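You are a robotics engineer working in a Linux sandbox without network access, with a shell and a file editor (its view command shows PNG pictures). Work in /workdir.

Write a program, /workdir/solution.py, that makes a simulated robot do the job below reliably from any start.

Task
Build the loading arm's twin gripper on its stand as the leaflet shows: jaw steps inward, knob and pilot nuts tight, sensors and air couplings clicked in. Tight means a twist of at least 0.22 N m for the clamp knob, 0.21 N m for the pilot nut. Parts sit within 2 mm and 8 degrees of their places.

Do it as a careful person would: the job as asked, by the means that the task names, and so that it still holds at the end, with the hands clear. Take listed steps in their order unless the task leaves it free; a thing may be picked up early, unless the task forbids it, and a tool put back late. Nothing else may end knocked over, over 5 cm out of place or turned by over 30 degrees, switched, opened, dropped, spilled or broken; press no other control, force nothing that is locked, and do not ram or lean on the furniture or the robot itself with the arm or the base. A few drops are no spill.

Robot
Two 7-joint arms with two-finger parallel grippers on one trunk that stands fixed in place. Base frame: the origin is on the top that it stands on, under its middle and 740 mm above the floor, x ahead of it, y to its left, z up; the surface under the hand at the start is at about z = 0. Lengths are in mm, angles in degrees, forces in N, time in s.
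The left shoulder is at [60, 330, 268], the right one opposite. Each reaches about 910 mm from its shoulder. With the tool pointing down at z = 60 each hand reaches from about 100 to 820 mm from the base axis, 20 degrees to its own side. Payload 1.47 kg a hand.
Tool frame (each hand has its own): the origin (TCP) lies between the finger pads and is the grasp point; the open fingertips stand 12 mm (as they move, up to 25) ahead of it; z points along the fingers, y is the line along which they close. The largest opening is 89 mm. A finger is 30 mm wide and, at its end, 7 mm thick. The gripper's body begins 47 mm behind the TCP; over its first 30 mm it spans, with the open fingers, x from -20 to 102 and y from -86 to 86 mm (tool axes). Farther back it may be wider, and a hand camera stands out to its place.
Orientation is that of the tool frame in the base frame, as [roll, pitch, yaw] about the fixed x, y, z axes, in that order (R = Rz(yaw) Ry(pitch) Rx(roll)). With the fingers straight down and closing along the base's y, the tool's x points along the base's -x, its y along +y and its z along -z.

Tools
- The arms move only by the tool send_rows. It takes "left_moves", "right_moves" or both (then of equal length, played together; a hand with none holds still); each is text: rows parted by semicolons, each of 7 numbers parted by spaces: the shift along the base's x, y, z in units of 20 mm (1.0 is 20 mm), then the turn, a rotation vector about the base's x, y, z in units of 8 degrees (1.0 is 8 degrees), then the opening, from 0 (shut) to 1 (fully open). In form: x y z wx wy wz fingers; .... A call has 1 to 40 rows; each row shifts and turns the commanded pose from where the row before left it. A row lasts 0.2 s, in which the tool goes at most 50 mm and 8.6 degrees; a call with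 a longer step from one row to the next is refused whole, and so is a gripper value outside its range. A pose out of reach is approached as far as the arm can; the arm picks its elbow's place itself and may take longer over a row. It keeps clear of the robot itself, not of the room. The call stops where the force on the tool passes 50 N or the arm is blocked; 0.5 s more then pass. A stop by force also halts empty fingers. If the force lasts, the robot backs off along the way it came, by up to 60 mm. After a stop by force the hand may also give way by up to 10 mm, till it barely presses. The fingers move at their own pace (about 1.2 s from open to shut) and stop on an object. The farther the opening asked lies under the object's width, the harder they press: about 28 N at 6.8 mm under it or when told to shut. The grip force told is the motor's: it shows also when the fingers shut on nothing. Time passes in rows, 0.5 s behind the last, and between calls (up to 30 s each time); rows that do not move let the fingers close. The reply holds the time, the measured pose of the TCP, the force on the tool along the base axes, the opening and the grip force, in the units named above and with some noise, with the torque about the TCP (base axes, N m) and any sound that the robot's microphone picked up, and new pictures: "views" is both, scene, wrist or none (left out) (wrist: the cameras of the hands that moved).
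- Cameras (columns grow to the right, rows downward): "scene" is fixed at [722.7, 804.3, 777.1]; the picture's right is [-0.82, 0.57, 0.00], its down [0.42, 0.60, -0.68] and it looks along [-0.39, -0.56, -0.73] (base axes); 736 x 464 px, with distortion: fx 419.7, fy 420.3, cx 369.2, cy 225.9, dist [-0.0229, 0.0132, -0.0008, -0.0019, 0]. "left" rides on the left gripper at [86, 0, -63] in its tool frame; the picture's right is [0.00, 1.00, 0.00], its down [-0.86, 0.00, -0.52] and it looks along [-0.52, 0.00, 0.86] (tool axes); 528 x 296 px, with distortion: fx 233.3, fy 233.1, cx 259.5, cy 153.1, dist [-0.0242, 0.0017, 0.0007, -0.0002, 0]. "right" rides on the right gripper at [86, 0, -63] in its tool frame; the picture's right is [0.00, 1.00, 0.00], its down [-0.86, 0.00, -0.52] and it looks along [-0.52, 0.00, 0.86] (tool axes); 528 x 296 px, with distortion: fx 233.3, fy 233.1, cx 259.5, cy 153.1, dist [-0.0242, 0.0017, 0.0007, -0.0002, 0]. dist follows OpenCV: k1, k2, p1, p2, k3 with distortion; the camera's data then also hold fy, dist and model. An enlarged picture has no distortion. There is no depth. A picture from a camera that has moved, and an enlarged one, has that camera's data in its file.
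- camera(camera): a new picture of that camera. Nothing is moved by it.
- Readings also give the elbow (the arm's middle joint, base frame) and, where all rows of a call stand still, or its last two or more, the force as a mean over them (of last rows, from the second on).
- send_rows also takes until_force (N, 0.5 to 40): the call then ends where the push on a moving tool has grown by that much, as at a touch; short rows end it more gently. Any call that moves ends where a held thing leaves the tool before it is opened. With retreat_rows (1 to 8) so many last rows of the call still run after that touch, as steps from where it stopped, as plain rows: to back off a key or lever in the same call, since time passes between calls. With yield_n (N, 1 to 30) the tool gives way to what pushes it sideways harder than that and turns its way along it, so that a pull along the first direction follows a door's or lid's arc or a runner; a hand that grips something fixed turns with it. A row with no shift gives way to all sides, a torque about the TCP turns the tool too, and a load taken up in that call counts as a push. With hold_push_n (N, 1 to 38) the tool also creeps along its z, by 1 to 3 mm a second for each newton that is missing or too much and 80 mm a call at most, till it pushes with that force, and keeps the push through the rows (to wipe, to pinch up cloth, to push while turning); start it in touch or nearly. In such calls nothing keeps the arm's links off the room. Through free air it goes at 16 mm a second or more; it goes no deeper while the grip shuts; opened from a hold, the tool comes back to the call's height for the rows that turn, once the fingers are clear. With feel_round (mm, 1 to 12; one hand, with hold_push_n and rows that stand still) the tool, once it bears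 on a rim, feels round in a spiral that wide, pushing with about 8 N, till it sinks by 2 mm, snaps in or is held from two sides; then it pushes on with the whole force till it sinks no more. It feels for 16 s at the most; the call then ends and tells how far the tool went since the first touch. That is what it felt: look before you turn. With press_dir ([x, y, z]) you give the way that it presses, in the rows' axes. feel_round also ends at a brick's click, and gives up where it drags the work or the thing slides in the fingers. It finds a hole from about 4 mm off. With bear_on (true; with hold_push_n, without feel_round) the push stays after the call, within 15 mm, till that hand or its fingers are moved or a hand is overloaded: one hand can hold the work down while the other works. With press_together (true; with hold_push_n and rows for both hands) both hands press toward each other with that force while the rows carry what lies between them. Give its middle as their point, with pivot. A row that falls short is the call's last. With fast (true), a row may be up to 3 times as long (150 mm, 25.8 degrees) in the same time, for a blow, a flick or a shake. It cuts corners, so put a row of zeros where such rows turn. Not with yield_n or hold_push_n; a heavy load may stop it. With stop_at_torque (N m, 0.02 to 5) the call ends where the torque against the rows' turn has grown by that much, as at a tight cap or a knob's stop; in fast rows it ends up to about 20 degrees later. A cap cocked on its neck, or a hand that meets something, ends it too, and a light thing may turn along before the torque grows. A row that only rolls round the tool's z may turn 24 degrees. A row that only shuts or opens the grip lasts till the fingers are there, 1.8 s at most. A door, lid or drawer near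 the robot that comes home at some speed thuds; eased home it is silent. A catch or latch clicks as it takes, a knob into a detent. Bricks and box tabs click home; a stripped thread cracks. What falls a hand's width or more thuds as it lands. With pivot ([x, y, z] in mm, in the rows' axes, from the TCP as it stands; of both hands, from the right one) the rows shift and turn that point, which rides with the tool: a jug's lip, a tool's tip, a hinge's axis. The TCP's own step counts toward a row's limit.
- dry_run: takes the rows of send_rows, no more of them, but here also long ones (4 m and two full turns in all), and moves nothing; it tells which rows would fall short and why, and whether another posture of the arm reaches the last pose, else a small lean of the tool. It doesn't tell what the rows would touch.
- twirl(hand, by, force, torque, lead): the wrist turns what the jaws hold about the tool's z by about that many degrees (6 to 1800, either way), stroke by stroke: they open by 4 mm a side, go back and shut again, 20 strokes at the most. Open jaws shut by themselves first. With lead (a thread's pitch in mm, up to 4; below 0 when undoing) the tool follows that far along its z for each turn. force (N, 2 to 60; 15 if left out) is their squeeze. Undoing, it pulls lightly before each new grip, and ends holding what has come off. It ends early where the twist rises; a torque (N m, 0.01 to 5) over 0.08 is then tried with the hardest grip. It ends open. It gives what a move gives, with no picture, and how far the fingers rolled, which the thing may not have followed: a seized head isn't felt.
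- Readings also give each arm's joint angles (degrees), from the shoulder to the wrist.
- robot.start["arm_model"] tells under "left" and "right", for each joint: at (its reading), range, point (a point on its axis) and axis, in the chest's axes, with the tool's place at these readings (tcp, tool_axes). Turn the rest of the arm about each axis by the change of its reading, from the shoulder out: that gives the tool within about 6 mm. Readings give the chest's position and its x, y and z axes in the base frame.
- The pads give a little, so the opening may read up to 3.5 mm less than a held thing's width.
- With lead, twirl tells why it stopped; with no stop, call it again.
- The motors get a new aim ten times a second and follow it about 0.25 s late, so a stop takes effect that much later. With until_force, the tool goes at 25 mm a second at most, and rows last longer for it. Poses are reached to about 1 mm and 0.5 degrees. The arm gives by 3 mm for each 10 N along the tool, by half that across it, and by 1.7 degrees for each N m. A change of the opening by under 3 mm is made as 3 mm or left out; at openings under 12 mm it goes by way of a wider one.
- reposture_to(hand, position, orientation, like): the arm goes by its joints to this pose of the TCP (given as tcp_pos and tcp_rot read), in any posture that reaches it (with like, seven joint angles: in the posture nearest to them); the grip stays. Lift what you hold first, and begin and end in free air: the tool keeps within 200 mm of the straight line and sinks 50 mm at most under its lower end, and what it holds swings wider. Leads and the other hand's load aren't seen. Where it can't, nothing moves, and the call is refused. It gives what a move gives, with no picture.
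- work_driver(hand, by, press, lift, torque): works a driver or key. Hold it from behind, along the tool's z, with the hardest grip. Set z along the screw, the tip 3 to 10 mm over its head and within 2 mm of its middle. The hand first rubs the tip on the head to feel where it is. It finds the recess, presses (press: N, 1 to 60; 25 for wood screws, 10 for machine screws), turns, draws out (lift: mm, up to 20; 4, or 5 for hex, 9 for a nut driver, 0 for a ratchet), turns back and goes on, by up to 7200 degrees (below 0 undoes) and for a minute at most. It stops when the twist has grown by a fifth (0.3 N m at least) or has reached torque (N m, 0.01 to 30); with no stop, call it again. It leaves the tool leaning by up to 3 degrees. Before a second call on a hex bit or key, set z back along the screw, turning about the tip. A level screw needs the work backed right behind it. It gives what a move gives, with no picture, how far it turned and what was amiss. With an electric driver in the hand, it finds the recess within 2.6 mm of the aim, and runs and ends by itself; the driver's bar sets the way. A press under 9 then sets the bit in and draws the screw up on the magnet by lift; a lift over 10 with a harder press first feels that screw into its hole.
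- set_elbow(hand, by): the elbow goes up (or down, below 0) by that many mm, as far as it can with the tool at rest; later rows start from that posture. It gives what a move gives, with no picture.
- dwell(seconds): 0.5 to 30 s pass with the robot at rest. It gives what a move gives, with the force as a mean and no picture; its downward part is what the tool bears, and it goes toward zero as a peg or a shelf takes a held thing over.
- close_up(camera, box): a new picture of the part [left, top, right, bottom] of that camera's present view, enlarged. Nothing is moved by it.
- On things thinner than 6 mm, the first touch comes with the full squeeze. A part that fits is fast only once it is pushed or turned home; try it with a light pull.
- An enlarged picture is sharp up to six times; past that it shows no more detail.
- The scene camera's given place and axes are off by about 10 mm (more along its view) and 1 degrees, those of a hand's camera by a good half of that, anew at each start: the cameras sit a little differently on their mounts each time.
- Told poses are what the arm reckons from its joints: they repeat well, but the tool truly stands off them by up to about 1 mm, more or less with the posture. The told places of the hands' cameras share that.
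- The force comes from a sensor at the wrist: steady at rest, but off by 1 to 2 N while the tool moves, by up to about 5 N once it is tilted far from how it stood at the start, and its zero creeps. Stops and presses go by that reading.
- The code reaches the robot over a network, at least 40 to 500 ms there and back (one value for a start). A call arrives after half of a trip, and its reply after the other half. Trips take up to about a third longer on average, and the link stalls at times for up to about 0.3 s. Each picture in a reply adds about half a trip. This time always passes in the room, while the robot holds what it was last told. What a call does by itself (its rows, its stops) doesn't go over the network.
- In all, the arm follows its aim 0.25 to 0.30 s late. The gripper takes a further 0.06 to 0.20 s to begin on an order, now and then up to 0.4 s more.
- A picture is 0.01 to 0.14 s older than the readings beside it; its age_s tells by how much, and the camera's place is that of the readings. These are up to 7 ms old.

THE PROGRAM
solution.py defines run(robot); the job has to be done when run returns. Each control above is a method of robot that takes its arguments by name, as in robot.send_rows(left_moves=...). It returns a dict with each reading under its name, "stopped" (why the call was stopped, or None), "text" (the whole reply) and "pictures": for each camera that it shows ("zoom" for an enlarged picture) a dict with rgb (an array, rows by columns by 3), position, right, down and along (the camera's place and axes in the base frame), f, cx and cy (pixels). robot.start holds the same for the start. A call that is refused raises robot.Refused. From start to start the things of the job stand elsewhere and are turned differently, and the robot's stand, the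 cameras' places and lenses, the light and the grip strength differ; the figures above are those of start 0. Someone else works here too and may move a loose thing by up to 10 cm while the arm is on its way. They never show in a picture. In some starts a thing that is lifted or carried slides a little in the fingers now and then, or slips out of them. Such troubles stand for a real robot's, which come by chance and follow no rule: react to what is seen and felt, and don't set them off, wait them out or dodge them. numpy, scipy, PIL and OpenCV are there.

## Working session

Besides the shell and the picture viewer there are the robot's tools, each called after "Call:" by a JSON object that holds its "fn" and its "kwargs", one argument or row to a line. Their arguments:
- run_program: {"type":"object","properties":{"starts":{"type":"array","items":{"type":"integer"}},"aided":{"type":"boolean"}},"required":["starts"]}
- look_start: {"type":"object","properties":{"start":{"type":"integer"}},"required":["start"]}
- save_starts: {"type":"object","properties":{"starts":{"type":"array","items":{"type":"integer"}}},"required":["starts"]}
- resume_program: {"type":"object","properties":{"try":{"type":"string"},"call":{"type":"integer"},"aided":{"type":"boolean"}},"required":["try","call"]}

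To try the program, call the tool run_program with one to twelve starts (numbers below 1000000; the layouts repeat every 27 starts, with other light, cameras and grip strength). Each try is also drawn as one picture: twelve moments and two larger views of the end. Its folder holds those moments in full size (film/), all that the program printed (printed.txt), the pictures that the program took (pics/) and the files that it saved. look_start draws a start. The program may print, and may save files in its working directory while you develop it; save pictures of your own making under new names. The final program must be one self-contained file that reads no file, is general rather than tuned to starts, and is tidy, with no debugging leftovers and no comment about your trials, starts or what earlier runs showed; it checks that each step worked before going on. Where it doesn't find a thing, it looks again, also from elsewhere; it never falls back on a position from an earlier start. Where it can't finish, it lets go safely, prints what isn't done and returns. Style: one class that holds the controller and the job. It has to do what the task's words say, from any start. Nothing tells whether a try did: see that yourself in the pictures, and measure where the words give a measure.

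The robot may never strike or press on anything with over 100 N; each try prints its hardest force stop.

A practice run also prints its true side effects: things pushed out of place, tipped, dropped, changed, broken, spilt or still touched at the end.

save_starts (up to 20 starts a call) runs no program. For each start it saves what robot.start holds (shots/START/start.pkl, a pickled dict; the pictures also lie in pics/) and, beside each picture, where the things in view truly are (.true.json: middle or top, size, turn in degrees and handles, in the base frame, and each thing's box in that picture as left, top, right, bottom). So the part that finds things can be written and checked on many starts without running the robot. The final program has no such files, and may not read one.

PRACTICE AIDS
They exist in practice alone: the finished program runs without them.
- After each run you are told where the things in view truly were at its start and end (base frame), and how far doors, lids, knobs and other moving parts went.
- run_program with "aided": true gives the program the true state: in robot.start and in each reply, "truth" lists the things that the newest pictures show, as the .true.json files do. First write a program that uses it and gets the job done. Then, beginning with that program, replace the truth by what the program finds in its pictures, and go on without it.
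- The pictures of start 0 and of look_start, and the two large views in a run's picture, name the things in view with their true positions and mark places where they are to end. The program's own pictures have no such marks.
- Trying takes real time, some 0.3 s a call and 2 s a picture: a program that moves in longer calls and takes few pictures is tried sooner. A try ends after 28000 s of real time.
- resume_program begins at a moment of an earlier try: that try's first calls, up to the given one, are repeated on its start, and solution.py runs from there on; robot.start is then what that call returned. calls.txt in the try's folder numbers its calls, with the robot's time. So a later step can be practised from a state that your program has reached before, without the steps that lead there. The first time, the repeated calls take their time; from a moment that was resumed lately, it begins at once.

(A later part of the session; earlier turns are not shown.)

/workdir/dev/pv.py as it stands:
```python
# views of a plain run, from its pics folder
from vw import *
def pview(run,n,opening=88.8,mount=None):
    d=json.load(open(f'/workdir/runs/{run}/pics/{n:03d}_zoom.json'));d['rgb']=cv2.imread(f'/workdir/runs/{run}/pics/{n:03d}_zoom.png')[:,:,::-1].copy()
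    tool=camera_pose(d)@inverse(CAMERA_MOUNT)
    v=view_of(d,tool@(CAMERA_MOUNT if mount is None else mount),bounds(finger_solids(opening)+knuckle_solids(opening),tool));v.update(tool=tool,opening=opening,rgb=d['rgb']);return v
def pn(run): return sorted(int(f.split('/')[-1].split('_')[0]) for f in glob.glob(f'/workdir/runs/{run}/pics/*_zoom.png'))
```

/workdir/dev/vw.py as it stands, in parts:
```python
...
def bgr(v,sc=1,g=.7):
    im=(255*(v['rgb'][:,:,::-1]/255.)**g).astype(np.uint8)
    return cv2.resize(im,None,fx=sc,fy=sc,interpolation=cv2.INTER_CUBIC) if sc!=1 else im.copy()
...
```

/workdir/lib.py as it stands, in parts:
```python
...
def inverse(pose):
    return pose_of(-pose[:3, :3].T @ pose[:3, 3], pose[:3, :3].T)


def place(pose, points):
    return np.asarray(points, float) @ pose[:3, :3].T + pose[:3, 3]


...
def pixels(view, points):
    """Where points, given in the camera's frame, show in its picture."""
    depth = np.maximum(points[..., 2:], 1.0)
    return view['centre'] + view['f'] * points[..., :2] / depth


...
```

View /workdir/runs/036_start80016/film.png

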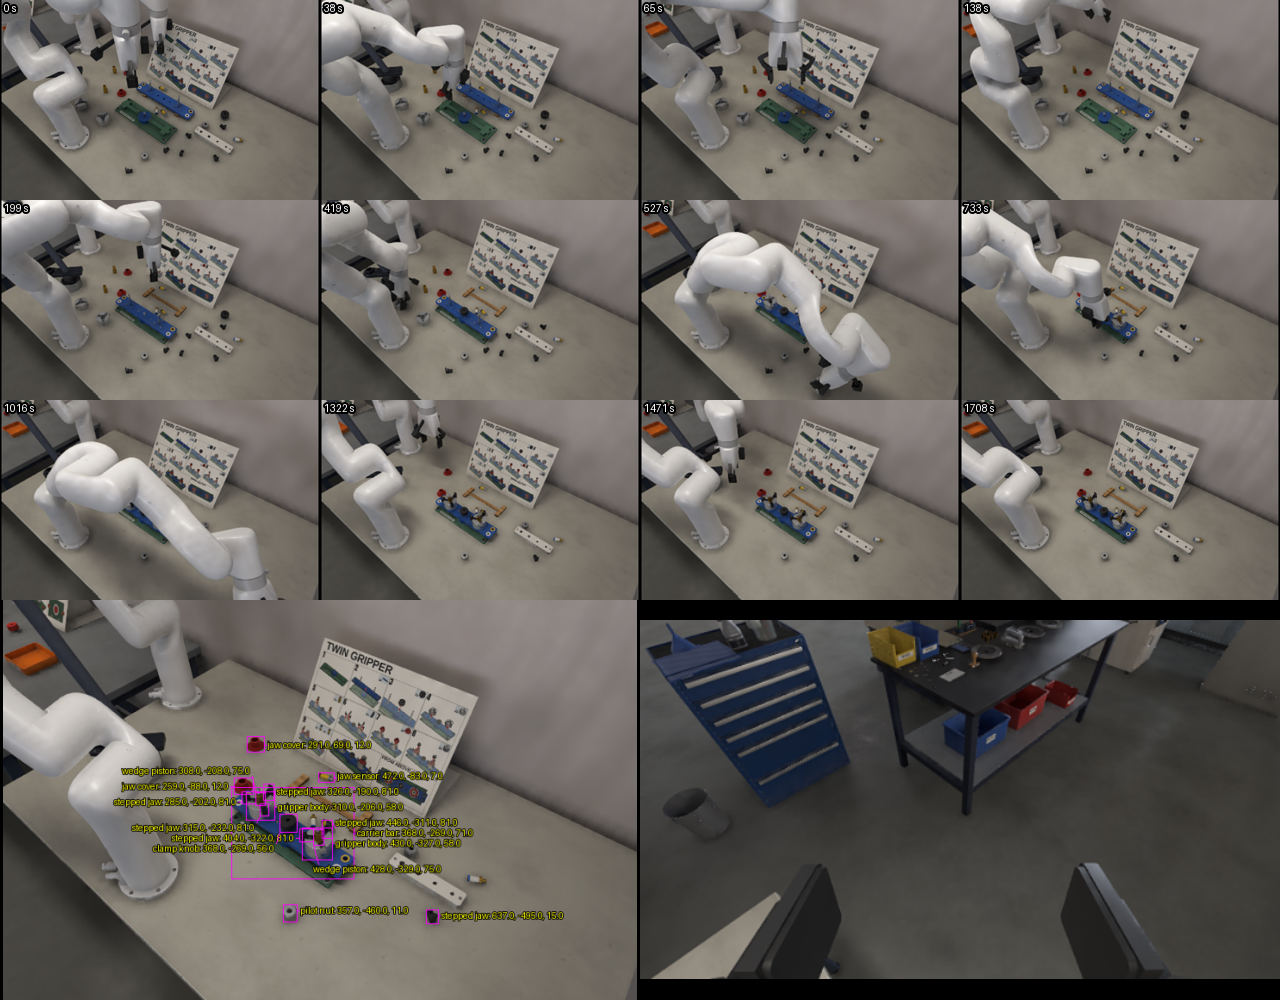

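View /workdir/runs/036_start80021/film.png

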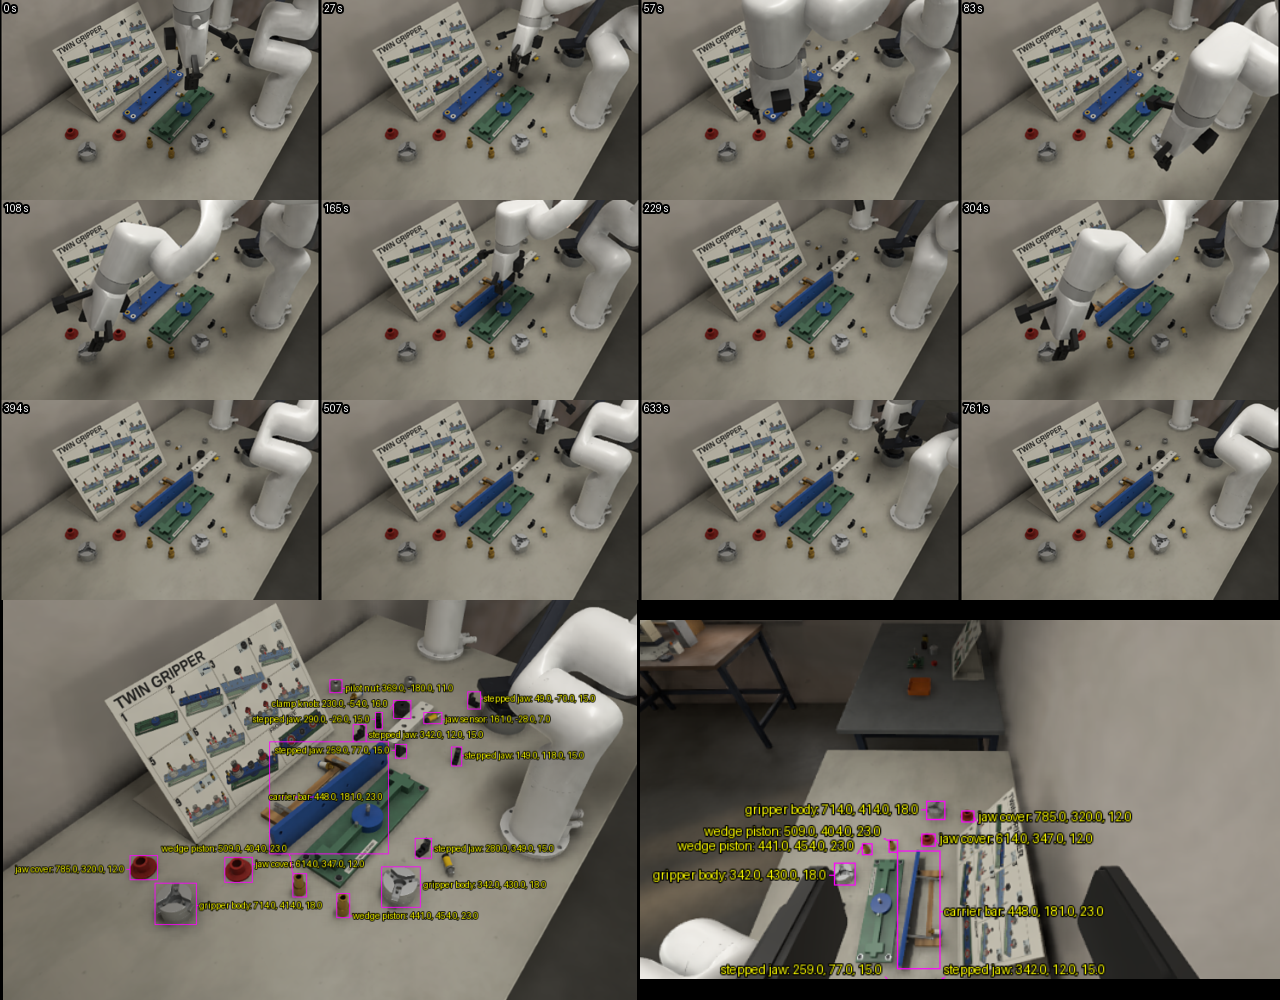

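```bash
cd /workdir && sed -n '1530,1611p;1689,1856p;1896,2034p;2270,2354p' solution.py; cat runs/036_start80016/calls.txt | awk '{printf "%s:%s:%s ", $1,int($2),substr($4,1,4)}' | tr ' ' '\n' | tail -260 | tr '\n' ' '
```

```text
    def load_balls(self, points, opening):
        """The hand and points of the held part, as balls in the tool's frame."""
        load = place(self.held['pose'], points) if self.held else np.zeros((0, 3))
        return np.vstack([hand_balls(round(opening)), np.c_[load, np.zeros(len(load))]])

    def meets_itself(self, poses, opening):
        """Whether the robot would stop on a way to keep clear of its own body."""
        moves = rows(self.aim[self.hand], poses[::-(len(poses) // 40 + 1)][::-1], min(opening, FULL_OPENING))
        return 'would meet' in self.call('dry_run', **{f'{self.hand}_moves': moves})['text']

    def travel(self, goals, opening=None, onward=()):
        """Takes the hand by a free way to the first goal that it can get to and go on from; tells whether it did."""
        hand, start = self.hand, self.aim[self.hand]
        bar_known = self.built or self.known('bar') or self.held
        unseen = bounds([block(-2000, 2000, -2000, 2000, -50, 47 if bar_known else 110, 'white')], frame())
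        boxes = np.vstack([self.obstacles(hand), unseen])

        def fingers_can_move(pose):
            return (opening is None or abs(opening - self.width()) < 3
                    or clearance(hand, pose, swept_balls(self.width(), opening), boxes) > 3)

        early = fingers_can_move(start)
        on_the_way = opening if opening and early else self.width()
        balls = self.load_balls(self.held and part_points(self.held['kind']), on_the_way)
        for goal in (goal for goal in goals if early or fingers_can_move(goal)):
            ways = itertools.islice(routes(hand, self.aim[hand], self.joints()[6], goal, balls, boxes), 0, 12, 4)
            poses = next((way for way in ways if not self.meets_itself([*way, *onward], on_the_way)), None)
            if poses:
                if early and not all(map(fingers_can_move, poses[:9])):
                    self.set_fingers(opening)
                if self.take_way(poses, opening if early else None):
                    if not early:
                        self.set_fingers(opening)
                    return True
        return False

    def take_way(self, poses, opening):
        """Follows a long way, at half the pace with a load, and keeps the elbow up where the arm's model has it."""
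        for piece in np.array_split(poses, len(poses) // 18 + 1):
            if self.held:
                piece = [pose for a, b in zip([self.aim[self.hand], *piece], piece) for pose in (blend(a, b, 0.5), b)]
            self.arrivals[self.hand] = 0
            arrived = self.follow(list(piece), opening)
            if abs(self.joints()[2]) > 25:
                self.call('set_elbow', hand=self.hand, by=250)
                self.reset_aim()
            if not arrived:
                return False
        return True

    def unwind(self, height, lean):
        """Turns the hand's camera away from its own arm, which leaves the wrist free both ways."""
        bearing, radius = arm_terms(self.hand, self.tool(), 0)[:2]
        goal = arm_pose(self.hand, [bearing, np.clip(radius, 260 + 3 * lean, 450), height, 0, -lean, 0])
        angles = Rotation.from_matrix(goal[:3, :3]).as_euler('xyz', degrees=True)
        self.call('reposture_to', hand=self.hand, position=goal[:3, 3].tolist(), orientation=angles.tolist(),
                  like=posture(self.hand, goal)[0].tolist())
        self.reset_aim()

    def resting_poses(self, hand):
        """Poses that fold an arm up high; first those away from the other arm, the stand and the wall."""
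        def merit(pose):
            wall = min(420 - place(inverse(self.bench), pose[:3, 3])[1], 130)
            return 10 * wall + gap(pose, self.bench)[0] + np.linalg.norm(pose[:3, 3] - SHOULDERS[other(hand)])

        return sorted((arm_pose(hand, [bearing, 380, 740, 0, -70, 0]) for bearing in range(-90, 91, 15)),
                      key=merit, reverse=True)

    def park(self):
        if not self.travel(self.resting_poses(self.hand)):
            raise Setback(f'the {self.hand} arm finds no way to rest')

    def use(self, hand):
        """Gets the other arm out of the way and a hand ready to work."""
        if hand != self.hand:
            self.park()
            self.hand = hand
        if hand not in self.mounts:
            self.calibrate()

    # ------------------------------------------------------------ looking

    def on_bench(self, points):
        along, across, _ = place(inverse(self.bench), points).T
        return (along > -600) & (along < 720) & (across > -330) & (across < 440)

    def bench_points(self, spacing):
        """Points all over the free part of the bench."""
        points = place(self.bench, list(itertools.product(
            np.arange(-560, 681, spacing), np.arange(-300, 401, spacing), [10])))
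        return points[(distances(self.fixtures(), points).min(0) > 15) & (points[:, 0] > -60)]

    def known(self, *kinds):
        return [thing for thing in self.things if thing['kind'] in kinds]

    def to_fit(self):
        """The kinds of the parts that are still to be fitted, in their order."""
        return [kind for kind, _ in STEPS[len(self.built):]]

    def short_of_parts(self, kind):
        return sum(thing['sure'] for thing in self.known(kind)) < self.to_fit().count(kind)

    def forget(self, things):
        self.things = [thing for thing in self.things if not any(thing is gone for gone in things)]

    def blockers(self):
        return np.vstack([self.fixtures()] + [thing['boxes'] for thing in self.known(*BIG_THINGS)])

    def certainties(self):
        """Bounding shapes of all that is known for sure."""
        return np.vstack([self.fixtures()] + [thing['boxes'] for thing in self.things if thing['sure']])

    def take_in_big_things(self, views):
        for kind, colour in BIG_THINGS.items():
            if not self.known(kind) and not (kind == 'bar' and self.built):
                for pose in rough_poses(views, kind, colour, self.blockers()):
                    found = [big_thing(views, kind, lies_about(kind, pose), 18, self.blockers())]
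                    if kind == 'bar' and not (found[0] and found[0]['edges'] > 0.65):
                        found.append(fallen_bar(views, pose, self.blockers()))
                    if any(found):
                        self.things.append(max(filter(None, found), key=lambda thing: thing['edges']))
                        break

    def take_in(self, view, shown=0.8):
        """Brings the list of loose parts up to date with a view, where it shows them as well as any before."""
        boxes, eye = self.blockers(), view['pose'][:3, 3]
        stale = [thing for thing in self.known(*COUNTS)
                 if shown_share(view, thing['kind'], thing['pose'], boxes) > shown
                 and np.linalg.norm(thing['pose'][:3, 3] - eye) < max(250, 1.1 * thing['range'])]
        self.forget(stale)
        fresh = [dict(thing, sure=not self.built and lies_as_usual(thing['kind'], thing['pose']))
                 for thing in parts_in(view, self.to_fit(), boxes, self.known(*COUNTS), self.on_bench)
                 if thing['shown'] > 0.75]
        self.things += fresh
        for old in stale:
            rivals = [thing for thing in fresh if overlaps(old, thing['boxes']) or overlaps(thing, old['boxes'])]
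            again = examined([view], old['kind'], slid(view, old['kind'], old['pose'], 5, True)[1], boxes)
            weight = again['evidence'] * (1.35 if old['studied'] else 0.87)
            if convincing(again, expected=True) and all(weight > rival['evidence'] for rival in rivals):
                self.forget(rivals)
                self.things.append(dict(again, sure=old['sure'], studied=old['studied']))
            elif not rivals and old['studied'] and colour_match(view, old['kind'], old['pose']) > 0.2:
                self.things.append(old)
            for rival in rivals:
                alike = old['studied'] or abs(tilt(rival['pose']) - tilt(old['pose'])) < 10
                if rival['kind'] == old['kind'] and alike:
                    rival.update(sure=old['sure'] or rival['sure'], studied=old['studied'])
        for kind in COUNTS:
            if not self.short_of_parts(kind):
                self.forget([thing for thing in self.known(kind) if not thing['sure']])

    def probe(self, views, kind):
        """Notes unexplained patches of a missing part's colour, which may show it leaning or lying on something."""
        boxes = self.certainties()
        views = [without(with_evidence(view, boxes=boxes), kind, boxes, self.on_bench) for view in views]
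        guesses = [part_round(views, kind, point, boxes) or thing_at(kind, frame(*point - MIDDLES[kind]))
                   for point in itertools.islice(strange_points(views, boxes), 6)]
        for guess in sorted(guesses, key=lambda thing: -thing['edges'])[:3]:
            if all(np.linalg.norm(middle_of(guess) - middle_of(thing)) > 30 for thing in self.known(kind)):
                self.things.append(guess)

    def search(self, points, farthest=560, stops=9):
        """Looks over points of the bench from as few poses as will show them, and takes in what it sees."""
        hand, boxes = self.hand, self.obstacles(self.hand)
        ring = ((260, 280, 0, 0), (260, 280, 25, 0), (400, 280, 18, 0), (520, 260, 18, 0), (620, 260, 30, 0),
                (700, 280, 45, 0), (300, 260, 10, 90), (300, 260, 10, -90))
        poses = [arm_pose(hand, [bearing + self.random.uniform(-8, 8), radius, height, 0, -lean, roll])
                 for bearing in range(-140, 141, 20) for radius, height, lean, roll in ring]
        poses += [vantage(point, heading(point - SHOULDERS[hand]) + self.random.uniform(-130, 130),
                          self.random.uniform(-5, 20), self.random.uniform(0.6, 0.8) * farthest)
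                  for point in self.random.choice(points, 60)]
        poses = [pose for pose in poses if clearance(hand, pose, hand_balls(FULL_OPENING), boxes) > 25]
        covers = np.array([in_sight(pose, points, farthest, boxes) for pose in poses]).reshape(-1, len(points))
        views = []
        while len(views) < 2 * stops and len(poses) and covers.sum(1).max() > len(points) / 120:
            best = np.argmax(covers.sum(1) / [1200 + gap(pose, self.aim[hand])[0] for pose in poses])
            if self.travel([poses[best]], FULL_OPENING):
                covers &= ~covers[best]
                views += [self.look(zoom=1.5, middle=corner) for corner in ((0, 0), (1000, 0))]
            covers[best] = False
        self.take_in_big_things(views)
        for view in views:
            self.take_in(with_evidence(view, boxes=boxes))
        kind = self.to_fit()[0]
        if kind in COUNTS and sum(thing['sure'] or thing['edges'] > CLEAR_FIT
                                  for thing in self.known(kind)) < self.to_fit().count(kind):
            self.probe(views, kind)

    def search_round(self, point):
        """Searches the bench and the stand round a point."""
        points = np.array([(point[0] + x, point[1] + y, 10)
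                           for x, y in itertools.product(range(-150, 151, 25), repeat=2) if np.hypot(x, y) <= 150])
        boxes = self.fixtures()
        for _ in range(10):
            points[distances(boxes, points).min(0) < 5, 2] += 10
        self.search(points[points[:, 2] < 110], 400, 3)

    def views_round(self, point):
        """Close views of a point from up to three sides, by the hand at work if it has room there."""
        for hand in (self.hand, other(self.hand), self.hand):
            boxes = self.obstacles(hand)
            poses = [vantage(point, heading(point - SHOULDERS[hand]) + yaw, lean, distance) for yaw, lean, distance
                     in itertools.product(range(-150, 151, 30), (-15, 0, 20, 45), (175, 230, 310))]
            poses = [pose for pose in poses if clearance(hand, pose, hand_balls(FULL_OPENING), boxes) > 12]
            if len(poses) > 8:
                break
        self.use(hand)
        sights = np.array([(pose @ CAMERA_MOUNT)[:3, 3] - point for pose in poses]).reshape(-1, 3)
        outline, boxes, views = point + 9 * np.vstack([np.eye(3), -np.eye(2, 3)]), self.certainties(), []
        merit = np.array([-np.linalg.norm(sight) / 4 - 80 * hidden_by(boxes, outline, point + sight).mean()
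                          for sight in sights])
        for _ in range(min(len(poses), 7)):
            best = np.argmax(merit - [gap(pose, self.aim[hand])[1] / 20 for pose in poses])
            if len(views) < 3 and self.travel([poses[best]], FULL_OPENING):
                views.append(self.look(point, np.linalg.norm(sights[best]) / 85))
                merit -= 60 * np.exp(-(np.linalg.norm(unit(sights) - unit(sights[best]), axis=1) / 0.5) ** 2)
            merit[best] = -np.inf
        return views

    def study(self, thing):
        """Looks at a doubtful part from several sides, and puts in its place what is found there in any attitude."""
        kind, middle, boxes = thing['kind'], middle_of(thing), self.certainties()
        views = [without(with_evidence(view, middle, boxes), kind, boxes, self.on_bench)
                 for view in self.views_round(middle)]
        points = [middle] + [point for point in itertools.islice(strange_points(views, boxes), 3)
                             if 8 < np.linalg.norm(point - middle) < 60]
        fits = [fit for fit in (part_round(views, kind, point, boxes) for point in points) if fit]
        self.forget([thing])
        if fits or thing['edges'] > CLEAR_FIT:
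            found = max(fits or [thing], key=lambda fit: fit['evidence'])
            self.forget([near for near in self.known(*COUNTS) if overlaps(near, found['boxes'])])
            self.things.append(dict(found, sure=True, studied=True))

    def inspect(self, thing):
        """Looks closely at a thing and its neighbours; returns it as it lies now, or None if that is in doubt."""
        kind, middle = thing['kind'], middle_of(thing)
        view = self.look(middle, 1.0 if kind == 'bar' else 1.9)
        if kind == 'bar':
            self.forget([thing])
            self.things += filter(None, [big_thing([view], kind, [thing['pose']], 25, self.fixtures())])
        else:
            self.take_in(with_evidence(view, middle, self.blockers()), 0.6)
        thing['sure'] = thing['studied']
        near = [found for found in self.known(kind) if np.linalg.norm(middle_of(found) - middle) < 12]
        if not near:
            self.lost.append(middle)
        return next((found for found in near if found['sure']), None)

    # ------------------------------------------------------------ planning

    def plan_move(self, hand, thing, seatings=None):
        """A plan to lay a thing down in the clear, from where it gets nearer to its seat if one is given; or None."""
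        kind, takes, spots = thing['kind'], self.takes(hand, thing), self.free_spots(hand, thing['kind'])
        boxes, main_boxes = self.obstacles(hand, thing), self.obstacles(self.main, thing)
        tipped = upset(kind, thing['pose'])

        def onward(goal):
            there = stances(self.main, kind, goal, main_boxes, STANDOFF)
            if lies_as_usual(kind, goal):
                return cheapest(kind, there, seatings)
            if upset(kind, goal) < tipped - 20:
                return dict(cost=60 + upset(kind, goal) / 3)
            better = (plan for way in ways_to_lay(kind, upset(kind, goal) - 20)
                      for plan in moves(self.main, kind, there, way, spots[:3], main_boxes))
            return next((dict(cost=60 + plan['cost']) for plan in better), None)

        for way in ways_to_lay(kind):
            found = itertools.islice(moves(hand, kind, takes, way, spots, boxes), 24)
            plans = (dict(plan, thing=thing, cost=plan['cost'] + further['cost']) for plan in found
                     for further in [onward(plan['goal']) if seatings else dict(cost=0)] if further)
            best = min(itertools.islice(plans, 8), key=lambda plan: plan['cost'], default=None)
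            if best:
                return best
        return None

    def plan_for(self, things, seatings):
        """The best plan to take one of some like parts to its seat or, failing that, to a better place; or None."""
        plans = [dict(plan, hand=self.main, thing=thing, goal=None) for thing in things
                 for plan in [cheapest(thing['kind'], self.takes(self.main, thing), seatings)] if plan]
        for hand, thing in itertools.product((self.hand, other(self.hand)), things):
            if all(plan['cost'] > (90 if plan['goal'] is None else 200) for plan in plans):
                plan = self.plan_move(hand, thing, seatings)
                plans += [dict(plan, cost=plan['cost'] + 20)] if plan else []
        return min(plans, key=lambda plan: plan['cost'], default=None)

    def plan_room(self, things):
        """A plan to move a neighbour away from a part that cannot be taken; or None."""
        nears = [near for thing in things for near in self.known(*COUNTS)
                 if near is not thing and distances(thing['boxes'], middle_of(near)[None]).min() < 65]
        return next(filter(None, (self.plan_move(hand, near) for near in nears
                                  for hand in (self.hand, other(self.hand)))), None)

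    def plan_drag(self, things):
        """A plan to drag a part that cannot be taken into the open; or None."""
        return next((plan for thing in things for hand in (self.hand, other(self.hand))
                     for plan in drags(hand, thing, self.obstacles(hand, thing), self.bias(hand, eager=False))), None)

    def choose(self, kind, seat):
        """A plan for getting a part, first of all one that lies on the stand; while there is none, the hands search."""
        while True:
            doubtful = [thing for thing in self.known(kind) if not thing['sure']]
            if self.lost:
                self.search_round(self.lost.pop())
            elif doubtful and self.short_of_parts(kind):
                self.study(max(doubtful, key=lambda thing: thing['edges']))
            else:
                self.forget(doubtful)
                things, stand = self.known(kind), bounds(self.assembly(), self.stand)
                strays = [thing for thing in things if distances(stand, place(thing['pose'], CORNERS[kind])).min() < 4]
                seatings = self.seatings(kind, seat, SEAT_LEAN.get(kind, 1), *strays[:1])
                plan = (self.plan_for(strays, seatings) or self.plan_drag(strays) or self.plan_for(things, seatings)
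                        or self.plan_room(things) or self.plan_drag(things))
                if plan:
                    return plan
                if not self.searches:
                    raise Setback(f'no {kind} is found that can be taken')
                hand, farthest = self.searches.pop(0)
                self.use(hand)
                self.search(self.bench_points(40), farthest)

    # ------------------------------------------------------------ handling

    def approach(self, plan):
        """Brings a hand over a part and suits the plan to how it is seen to lie; returns the plan, or None."""
        self.use(plan['hand'])
        for _ in range(3):
            take, boxes = plan['take'], self.obstacles(self.hand)
            roomy = clearance(self.hand, take['over'], swept_balls(take['opening'], FULL_OPENING), boxes) > 6
            if not any(self.travel([take['over']], opening, [take['tool']])
                       for opening in [FULL_OPENING] * int(roomy) + [take['opening']]):
                self.travel(self.resting_poses(self.hand)[:3])
                break
            thing = self.inspect(plan['thing'])
            if not thing:
                return None
            takes = self.takes(self.hand, thing)[1](plan['grip'])
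            if not takes:
                break
            plan = dict(plan, thing=thing, take=takes[0])
            if np.less(gap(takes[0]['over'], self.tool()), (15, 25)).all():
                return plan
        self.shunned.append((self.hand, plan['take']['tool']))
        return None

    def drag(self, plan):
        """Drags a part into the open under the shut fingertips, and leaves it to be looked for there."""
        take, thing = plan['take'], plan['thing']
        self.use(plan['hand'])
        self.shunned.append((self.hand, take['tool']))
        if self.travel([take['over']], take['opening'], [take['tool']]):
            self.go(blend(take['tool'], take['over'], 0.2), 5, until_force=3)
            self.go(blend(take['tool'], take['over'], -0.1), 1.2, until_force=3)
            start = raised(self.aim[self.hand], -1.5)
            self.follow([start] + line(start, frame(*plan['shift']) @ start, 4), until_force=20)
            self.go(take['over'] @ inverse(take['tool']) @ self.aim[self.hand], 10, until_force=20)
            self.forget([thing])
            self.lost.append(middle_of(thing) + plan['shift'] / 2)

    def fetch(self, kind, seat):
        """Gets a part into the main hand, held so that it can go to its seat; returns the stances there."""
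        self.clicked = False
        for _ in range(10):
            plan = self.choose(kind, seat)
            plan = self.drag(plan) if 'shift' in plan else self.approach(plan)
            if plan:
                self.grasp(plan)
                self.lift_clear((plan['take']['over'] - plan['take']['tool'])[:2, 3] / STANDOFF)
                if plan['goal'] is None:
                    return plan['puts']
                self.put_down([dict(put, goal=plan['goal']) for put in plan['puts'][:4]])
        raise Setback(f'no {kind} can be got')

    def regain(self, kind, seat):
        """Takes hold from straight above of a part that was left on its seat; returns the stance there, or None."""
        point, self.slipped_at = self.slipped_at, None
        if point is None or self.hand != self.main or np.hypot(*(point - self.stand[:3] @ seat[:, 3])[:2]) > 90:
            return None
        seatings = self.seatings(kind, seat, 1)
        plan = cheapest(kind, seatings, seatings)
        put = plan and plan['take']
        if not put or not self.travel([raised(put['over'], up) for up in (10, 40)], put['opening'], [put['tool']]):
            return None
        height = self.seen_height(kind, seat)
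        if height is None:
            return None
        self.grasp(dict(plan, thing=thing_at(kind, self.stand @ raised(seat, height)), goal=None,
                        take=dict(put, tool=raised(put['tool'], height))))
        self.lost.clear()
        return put
    def confirm(self, seat, held, put):
        """Makes sure by sight, or else by feel, that a part has stayed on its seat; takes back one that is proud."""
        kind = held['kind']
        height = self.seen_height(kind, seat)
        if height == 0:
            return
        self.go(raised(put['tool'], height or 0), 4, until_force=7)
        self.set_fingers(0)
        if abs(self.width() - held['width']) > 3:
            self.lose(kind, 'is not on its seat')
        self.held = held
        if height or not self.lower(put['tool'], 7):
            raise Setback(f'the {kind} stands proud of its seat')
        self.let_go(put['opening'], ENTRY[kind] + HOVER + 10)

    def recover(self):
        """Backs out after a setback, and lays down what the hand still holds."""
        if not self.held:
            self.set_fingers(min(max(self.opening[self.hand], self.width() + 8), FULL_OPENING))
        self.rise(max(10, 165 - self.tool()[2, 3]))
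        if self.held:
            self.put_down()

    # ------------------------------------------------------------ the job

    def survey(self):
        """Measures the stand, and finds the leaflet and the parts."""
        self.use(self.main)
        self.find_leaflet()
        self.search(self.bench_points(40))

    def fit(self, kind, seat):
        """One step of the leaflet; where a part keeps missing its seat, the stand is measured anew."""
        if self.misses == 3:
            self.misses = 0
            self.use(self.main)
            self.calibrate()
        put = self.regain(kind, seat) or self.line_up(seat, self.fetch(kind, seat))
        held = self.held
        self.misses += 1
        self.shunned.append((self.hand, put['tool']))
        home = (self.screw_home if kind in SCREWS else self.click_home if kind in PLUGS
                else self.slot_home if kind == 'jaw' else self.slide_home)
        home(kind, put['tool'])
        self.let_go(max(put['opening'], self.width()), ENTRY[kind] + HOVER + 10)
        if kind not in SCREWS + PLUGS:
            self.confirm(seat, held, put)
        self.built.append((kind, seat))
        self.shunned.pop()
        self.misses = 0
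        if kind == 'bar':
            self.lost.append(held['origin'][:3, 3])

    def insist(self, step, *arguments):
        """Does a step, backing out and beginning it anew after a setback; tells whether it is done."""
        for attempt in range(10):
            try:
                if attempt:
                    self.recover()
                step(*arguments)
                return True
            except Setback as setback:
                print(f'Setback: {setback}.')
        return False

    def leave(self):
        if self.to_fit():
            self.recover()
        self.park()

    def run(self):
        try:
            if self.insist(self.find_stand) and self.insist(self.survey):
                for kind, seat in STEPS[len(self.built):]:
                    self.searches = [(hand, reach) for reach in (560, 440, 360) for hand in (self.main, self.side)]
                    if not self.insist(self.fit, kind, seat):
                        break
        finally:
            if self.bench is not None:
                self.insist(self.leave)
            print(f'Not fitted: {", ".join(self.to_fit())}.' if self.to_fit() else 'The twin gripper is built.')


def run(robot):
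    GripperBuilder(robot).run()
403:1032:send 404:1032:clos 405:1032:clos 406:1032:dry_ 407:1034:send 408:1034:clos 409:1035:clos 410:1035:dry_ 411:1037:send 412:1038:clos 413:1038:clos 414:1068:dry_ 415:1071:send 416:1072:set_ 417:1072:clos 418:1072:dry_ 419:1075:send 420:1077:set_ 421:1077:clos 422:1077:dry_ 423:1079:send 424:1079:clos 425:1109:dry_ 426:1113:send 427:1114:set_ 428:1117:send 429:1117:dry_ 430:1122:send 431:1122:clos 432:1122:clos 433:1122:dry_ 434:1125:send 435:1127:set_ 436:1127:clos 437:1127:clos 438:1127:dry_ 439:1130:send 440:1130:clos 441:1131:clos 442:1131:dry_ 443:1135:send 444:1138:send 445:1139:clos 446:1139:clos 447:1139:dry_ 448:1142:send 449:1142:clos 450:1143:clos 451:1148:dry_ 452:1151:send 453:1151:clos 454:1152:clos 455:1152:dry_ 456:1155:send 457:1155:clos 458:1155:clos 459:1155:dry_ 460:1158:send 461:1159:clos 462:1159:clos 463:1159:dry_ 464:1162:send 465:1162:clos 466:1163:clos 467:1163:dry_ 468:1166:send 469:1166:clos 470:1166:clos 471:1192:dry_ 472:1196:send 473:1200:send 474:1201:dry_ 475:1205:send 476:1205:clos 477:1205:clos 478:1206:dry_ 479:1210:send 480:1210:clos 481:1211:clos 482:1211:dry_ 483:1214:send 484:1218:send 485:1219:set_ 486:1219:clos 487:1219:clos 488:1220:dry_ 489:1223:send 490:1223:clos 491:1223:clos 492:1224:dry_ 493:1227:send 494:1227:clos 495:1228:clos 496:1228:dry_ 497:1232:send 498:1235:send 499:1235:clos 500:1235:clos 501:1236:dry_ 502:1238:send 503:1238:clos 504:1239:clos 505:1239:dry_ 506:1242:send 507:1243:set_ 508:1246:send 509:1247:set_ 510:1247:clos 511:1248:clos 512:1248:dry_ 513:1251:send 514:1252:set_ 515:1255:send 516:1256:set_ 517:1256:clos 518:1257:clos 519:1287:dry_ 520:1291:send 521:1292:dry_ 522:1296:send 523:1300:send 524:1300:clos 525:1300:clos 526:1301:dry_ 527:1303:send 528:1303:clos 529:1303:clos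 530:1304:dry_ 531:1307:send 532:1307:clos 533:1307:clos 534:1308:dry_ 535:1310:send 536:1311:clos 537:1311:clos 538:1311:dry_ 539:1314:send 540:1314:clos 541:1315:clos 542:1315:dry_ 543:1318:send 544:1318:clos 545:1319:clos 546:1319:dry_ 547:1322:send 548:1322:clos 549:1322:clos 550:1348:dry_ 551:1352:send 552:1355:send 553:1358:send 554:1359:dry_ 555:1362:send 556:1364:set_ 557:1368:send 558:1368:clos 559:1368:clos 560:1369:dry_ 561:1371:send 562:1371:clos 563:1372:clos 564:1372:dry_ 565:1375:send 566:1377:send 567:1377:clos 568:1378:clos 569:1378:dry_ 570:1381:send 571:1382:set_ 572:1382:clos 573:1383:clos 574:1383:dry_ 575:1385:send 576:1386:set_ 577:1386:clos 578:1387:clos 579:1387:dry_ 580:1391:send 581:1395:send 582:1395:clos 583:1395:clos 584:1395:dry_ 585:1399:send 586:1403:send 587:1403:clos 588:1403:clos 589:1404:dry_ 590:1407:send 591:1410:send 592:1410:clos 593:1411:clos 594:1411:dry_ 595:1414:send 596:1415:clos 597:1415:clos 598:1445:dry_ 599:1449:send 600:1450:dry_ 601:1454:send 602:1458:send 603:1458:clos 604:1459:clos 605:1459:dry_ 606:1462:send 607:1463:clos 608:1463:clos 609:1463:dry_ 610:1467:send 611:1471:send 612:1471:clos 613:1471:clos 614:1472:dry_ 615:1472:dry_ 616:1476:send 617:1478:set_ 618:1481:send 619:1483:set_ 620:1483:clos 621:1483:clos 622:1484:dry_ 623:1486:send 624:1488:set_ 625:1490:send 626:1491:set_ 627:1492:clos 628:1492:clos 629:1492:dry_ 630:1496:send 631:1496:clos 632:1496:clos 633:1497:dry_ 634:1499:send 635:1499:clos 636:1499:clos 637:1500:dry_ 638:1502:send 639:1502:clos 640:1502:clos 641:1529:send 642:1530:send 643:1549:send 644:1550:send 645:1569:send 646:1570:send 647:1588:send 648:1589:send 649:1607:send 650:1608:send 651:1626:send 652:1627:send 653:1646:send 654:1647:send 655:1665:send 656:1666:send 657:1684:send 658:1686:send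 659:1703:send 660:1704:send 661:1704:dry_ 662:1707:send 
```

```bash
cd /workdir && ls runs/036_start80016/pics/*_zoom.png | sed 's/.*pics.//;s/_zoom.png//' | tr '\n' ' '; cat > /tmp/t9.py <<'E'
from pv import *
run='036_start80016';p=np.array([637,-495,15.]);ims=[]
for n in pn(run):
    v=pview(run,n,13);loc=place(inverse(v['pose']),p);
    if loc[2]<30: continue
    px=pixels(v,loc);h,w=v['rgb'].shape[:2]
    if 5<px[0]<w-5 and 5<px[1]<h-5:
        r=int(v['f']*45/loc[2])
        im=cv2.copyMakeBorder(bgr(v,1,.7),r,r,r,r,0)[int(px[1]):int(px[1])+2*r,int(px[0]):int(px[0])+2*r]
        im=cv2.resize(im,(130,130),interpolation=cv2.INTER_CUBIC);cv2.putText(im,'%d d%d'%(n,loc[2]),(3,14),0,.45,(0,0,255),1);ims.append(im)
while len(ims)%9: ims.append(0*ims[0])
cv2.imwrite('v/a.png',np.vstack([np.hstack(ims[i:i+9]) for i in range(0,len(ims),9)]))
E
timeout 100 ./py /tmp/t9.py
```

```text
009 010 015 016 019 020 028 029 033 034 038 044 045 050 051 054 055 061 062 067 068 072 073 078 079 082 083 088 089 095 105 112 116 117 120 121 125 126 130 139 161 178 186 192 195 211 218 225 229 236 243 246 254 260 263 272 278 282 291 297 301 310 316 320 328 334 337 345 352 356 357 360 361 368 369 372 373 377 378 381 382 389 390 395 396 404 408 412 418 421 422 426 427 431 435 439 444 448 449 452 453 456 457 462 466 469 476 477 481 482 486 487 491 492 495 496 499 500 503 504 507 508 511 512 515 516 523 524 527 528 533 534 537 538 541 542 546 547 550 551 557 558 565 566 572 573 576 577 580 581 584 585 588 589 592 593 597 598 607 608 611 612 616 617 621 622 626 627 632 633 637 638 642 643 646 647 653 654 657 658 663 664 671 672 678 679 682 683 686 687 690 691 
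```

View /workdir/v/a.png

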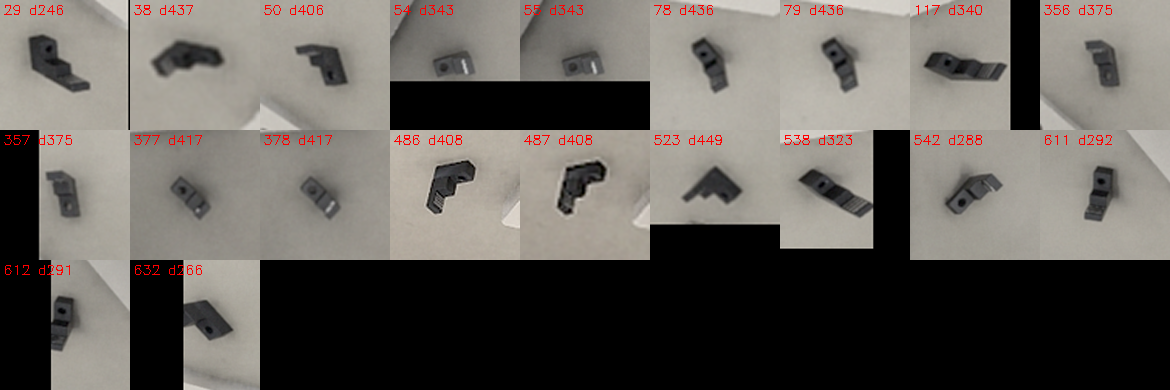

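```bash
cd /workdir; ls dev; sed -n '1272,1348p;1408,1431p;1503,1529p;1857,1895p' solution.py; nproc
```

```text
crop.py
crops.py
det.py
e50.py
e51.py
e52.py
e53.py
ed.py
eng.py
ev.py
fake.py
h_plug.py
h_self.py
h_survey.py
h_thread.py
hook.py
lg.sh
mc.py
mf.py
plan_sim.py
ps.py
ps2.py
pv.py
rs.py
sheet.py
st.py
t1.py
t10.py
t11.py
t12.py
t13.py
t14.py
t15.py
t16.py
t17.py
t18.py
t19.py
t2.py
t20.py
t21.py
t22.py
t3.py
t30.py
t31.py
t32.py
t33.py
t34.py
t35.py
t36.py
t37.py
t38.py
t39.py
t4.py
t40.py
t41.py
t42.py
t43.py
t5.py
t50.py
t51.py
t52.py
t53.py
t54.py
t55.py
t56.py
t57.py
t58.py
t6.py
t7.py
t8.py
t9.py
unused.py
vw.py
x0.py
x_jam.py
def stance(hand, tool, width, rise, boxes, slants):
    """The cost of coming down to a pose, the opening to do it with and the pose to start from; or None."""
    found = posture(hand, tool)
    if found is None:
        return None
    options, strain = [], (found[0][6] / 70) ** 2 + (found[0][4] / 40) ** 2
    sideways = unit(np.cross(UP, tool[:3, 1]))
    upward = np.cross(tool[:3, 1], sideways)
    for slack, cost in ((10, 0), (5, 8)):
        balls = np.vstack([hand_balls(width), hand_balls(width + slack)])
        below = min(clearance(hand, tool, balls, boxes), 7)
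        for slant in slants if below > 0.7 else ():
            way = rise * (upward / upward[2] + slant * sideways)
            room = min(below, *(clearance(hand, frame(*share * way) @ tool, balls, boxes) for share in (0.25, 0.5, 1)))
            if room > 0.7:
                options.append(dict(tool=tool, over=frame(*way) @ tool, opening=width + slack,
                                    cost=cost + strain + 4 * (7 - room) + 15 * abs(slant)))
            if room > min(below - 1, 4):
                break
        if options and options[-1]['cost'] < strain + 12:
            break
    return min(options, key=lambda option: option['cost'], default=None)


def stances(hand, kind, pose, boxes, rise, steepest=66, skew=8, bias=lambda tool: 0, slants=(0,), choice=None):
    """How a hand can stand at a part: the least cost for each grip, and a function that ranks a grip's stances."""
    choice = choice or grips(kind)
    widths = np.array([grip['width'] for grip in choice])
    tools = pose @ spins(kind) @ np.array([grip['pose'] for grip in choice])[:, None]
    lean = np.degrees(np.arccos(np.clip(-tools[..., 2, 2], -1, 1)))
    askew = np.degrees(np.arcsin(np.minimum(np.abs(tools[..., 2, 1]), 1)))
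    usable = (lean <= steepest) & (askew < skew)
    for width in set(widths):
        these = usable & (widths == width)[:, None]
        balls = np.vstack([hand_balls(width), hand_balls(width + 5)])
        heights = tools[these][:, 2, :3] @ balls[:, :3].T + tools[these][:, 2, 3:]
        usable[these] = (heights - 1.25 * balls[:, 3]).min(1) > 0.9
    least = np.where(usable, lean ** 2 / 100 + askew * (1 if kind == 'bar' else 2), np.inf)

    @functools.lru_cache(maxsize=None)
    def ranked(number):
        options = []
        for tool, cost in zip(tools[number], least[number]):
            found = cost < np.inf and stance(hand, tool, choice[number]['width'], rise, boxes, slants)
            if found:
                options.append(dict(found, cost=cost + found['cost'] + bias(tool)))
        return sorted(options, key=lambda option: option['cost'])

    return least.min(1), ranked


def cheapest(kind, start, end):
    """The best grip for taking a part from one set of stances to another, with its stances; or None."""
    costs = np.array([grip['cost'] for grip in grips(kind)])
    floor, found = costs + start[0] + end[0], []
    for number in np.argsort(floor):
        if len(found) == 5 or floor[number] >= min([np.inf] + [plan['cost'] for plan in found]):
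            break
        if start[1](number) and end[1](number):
            take, puts = start[1](number)[0], end[1](number)
            found.append(dict(grip=number, take=take, puts=puts, cost=costs[number] + take['cost'] + puts[0]['cost']))
    return min(found, key=lambda plan: plan['cost'], default=None)


def moves(hand, kind, takes, way, spots, boxes):
    """Plans for taking a part and laying it down in a certain way at one of some spots."""
    for spot, yaw in itertools.product(spots, range(0, period(kind, *way), 30)):
        goal = rested(kind, frame(0, 0, 0, *way, yaw)[:3, :3], spot)
        puts = stances(hand, kind, goal, boxes, STANDOFF)
        if np.isinf(takes[0] + puts[0]).all():
            return
        plan = cheapest(kind, takes, puts)
        if plan:
            settles = way in TILTED.get(kind, ())
            yield dict(plan, hand=hand, goal=rested(kind, frame(yaw=yaw)[:3, :3], spot) if settles else goal)


    def __init__(self, robot):
        self.robot = robot
        self.readings = dict(robot.start)
        self.start_pictures = robot.start['pictures']
        self.aim = {hand: self.tool(hand) for hand in HANDS}    # the commanded poses
        self.arrivals = dict.fromkeys(HANDS, 1)                 # how many readings each aim rests on
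        self.opening = dict.fromkeys(HANDS, FULL_OPENING)
        self.mounts = {}                                        # the cameras' measured places on the tools
        self.bench = self.stand = self.leaflet = None
        self.main, self.side = HANDS                            # the assembling and the helping hand
        self.hand = self.main                                   # the hand that is at work
        self.things = []                                        # what lies on the bench
        self.built = []                                         # the steps that are done
        self.held = None
        self.clicked = False                                    # whether the plug at hand is heard to be home
        self.slipped_at = None                                  # where a part has just left the fingers
        self.lost = []                                          # places round which something has to be sought
        self.searches = []                                      # the searches of the bench that a step has left
        self.shunned = []                                       # hands and tool poses that have failed
        self.misses = 0                                         # how often the part at hand has missed its seat
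        self.random = np.random.default_rng(0)

    # ------------------------------------------------------------ moving

    def assembly(self):
        """The solids of the stand and of what is built on it, in the stand's frame."""
        return MODELS['stand'] + [dict(solid, pose=seat @ solid['pose'])
                                  for kind, seat in self.built for solid in MODELS[kind]]

    def fixtures(self):
        """Bounding shapes of the robot's trunk, the leaflet, the wall and the stand with all on it."""
        return np.vstack([bounds(TRUNK + arm_base('left') + arm_base('right'), frame()), bounds(WALL, self.bench),
                          bounds(EASEL, self.leaflet), bounds(self.assembly() + BOLTS, self.stand)])

    def obstacles(self, hand, but=None):
        """Bounding shapes of all that a hand and its arm must keep clear of."""
        idle = other(hand)
        tool, elbow = self.tool(idle), np.array(self.readings[f'{idle}_elbow'])
        if idle == self.hand and self.mounts:
            tool = self.resting_poses(idle)[0]
            elbow = posture(idle, tool)[1]
        balls = np.array([(0, 0, -40, 90), (80, 0, -80, 45), (0, 0, -140, 70), (0, 0, -230, 65)], float)
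        balls[:, :3] = place(tool, balls[:, :3])
        found = posture(idle, tool)
        balls = np.vstack([balls, arm_balls(idle, elbow, found[2] if found else balls[-1, :3])])
        arm = [post(r, z - r, z + r, 'white', x, y) for x, y, z, r in balls]
        arm.append(post(116, 205, 345, 'white', *SHOULDERS[idle][:2]))
        return np.vstack([bounds(TRUNK + arm, frame()), KEEP_OUT[idle], bounds(WALL, self.bench),
                          bounds(EASEL, self.leaflet), bounds(self.assembly(), self.stand)]
                         + [thing['boxes'] for thing in self.things if thing is not but])

    def bias(self, hand, eager=True):
        """A cost for a stance close to one that has failed and, if eager, for one far from where the hand is."""
        def cost(tool):
            shift, angle = gap(raised(tool, STANDOFF), self.aim[hand])
            likeness = [gap(tool, failed) for who, failed in self.shunned if who == hand]
            return (eager * (min(shift, 60) / 10 + shift / 100 + min(angle, 30) / 10)
                    + sum(8 + 25 * np.exp(-(turned / 40) ** 2) for away, turned in likeness if away < 40))
        return cost

    def takes(self, hand, thing):
        return stances(hand, thing['kind'], thing['pose'], self.obstacles(hand, thing), STANDOFF, skew=35,
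                       bias=self.bias(hand), slants=(0, 0.6, -0.6))

    def seatings(self, kind, seat, steepest, but=None):
        """The main hand's stances at a seat; where it has none, the hands change roles."""
        least, ranked = stances(self.main, kind, self.stand @ seat, self.obstacles(self.main, but), ENTRY[kind] + HOVER,
                                steepest, 30 if kind == 'bar' else 8, self.bias(self.main, eager=False))
        if not any(map(ranked, np.argsort(least))):
            self.main, self.side = self.side, self.main
            raise Setback(f'the {self.side} hand cannot get to the seat of the {kind}')
        return least, ranked

    def free_spots(self, hand, kind):
        """Clear places on the bench that both this hand and the main hand reach well, the best first."""
        points = self.bench_points(30)
        along, across, _ = place(inverse(self.bench), points).T
        room = distances(np.vstack([self.fixtures(), self.obstacles(hand), KEEP_OUT[hand]]), points).min(0)
        room -= np.abs(CORNERS[kind] - MIDDLES[kind]).max()
        away = {h: np.hypot(*(points - SHOULDERS[h])[:, :2].T) for h in HANDS}
        headroom = distances(self.fixtures(), points + 150 * UP).min(0)
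        merit = np.minimum(room, 80) + np.minimum(headroom, 220) / 4 + np.minimum(across + 100, 0) / 4
        merit -= sum(np.maximum(np.abs(away[h] - 430) - 50, 0) for h in {hand, self.main}) / 4
        merit[(room < 20) | (across < -220) | (np.abs(along) > 480)] = -np.inf
        spots = []
        while len(spots) < 5 and merit.max() > -np.inf:
            spots.append(points[merit.argmax()] * [1, 1, 0])
            merit[np.linalg.norm(points - spots[-1], axis=1) < 70] = -np.inf
        return spots

2
```

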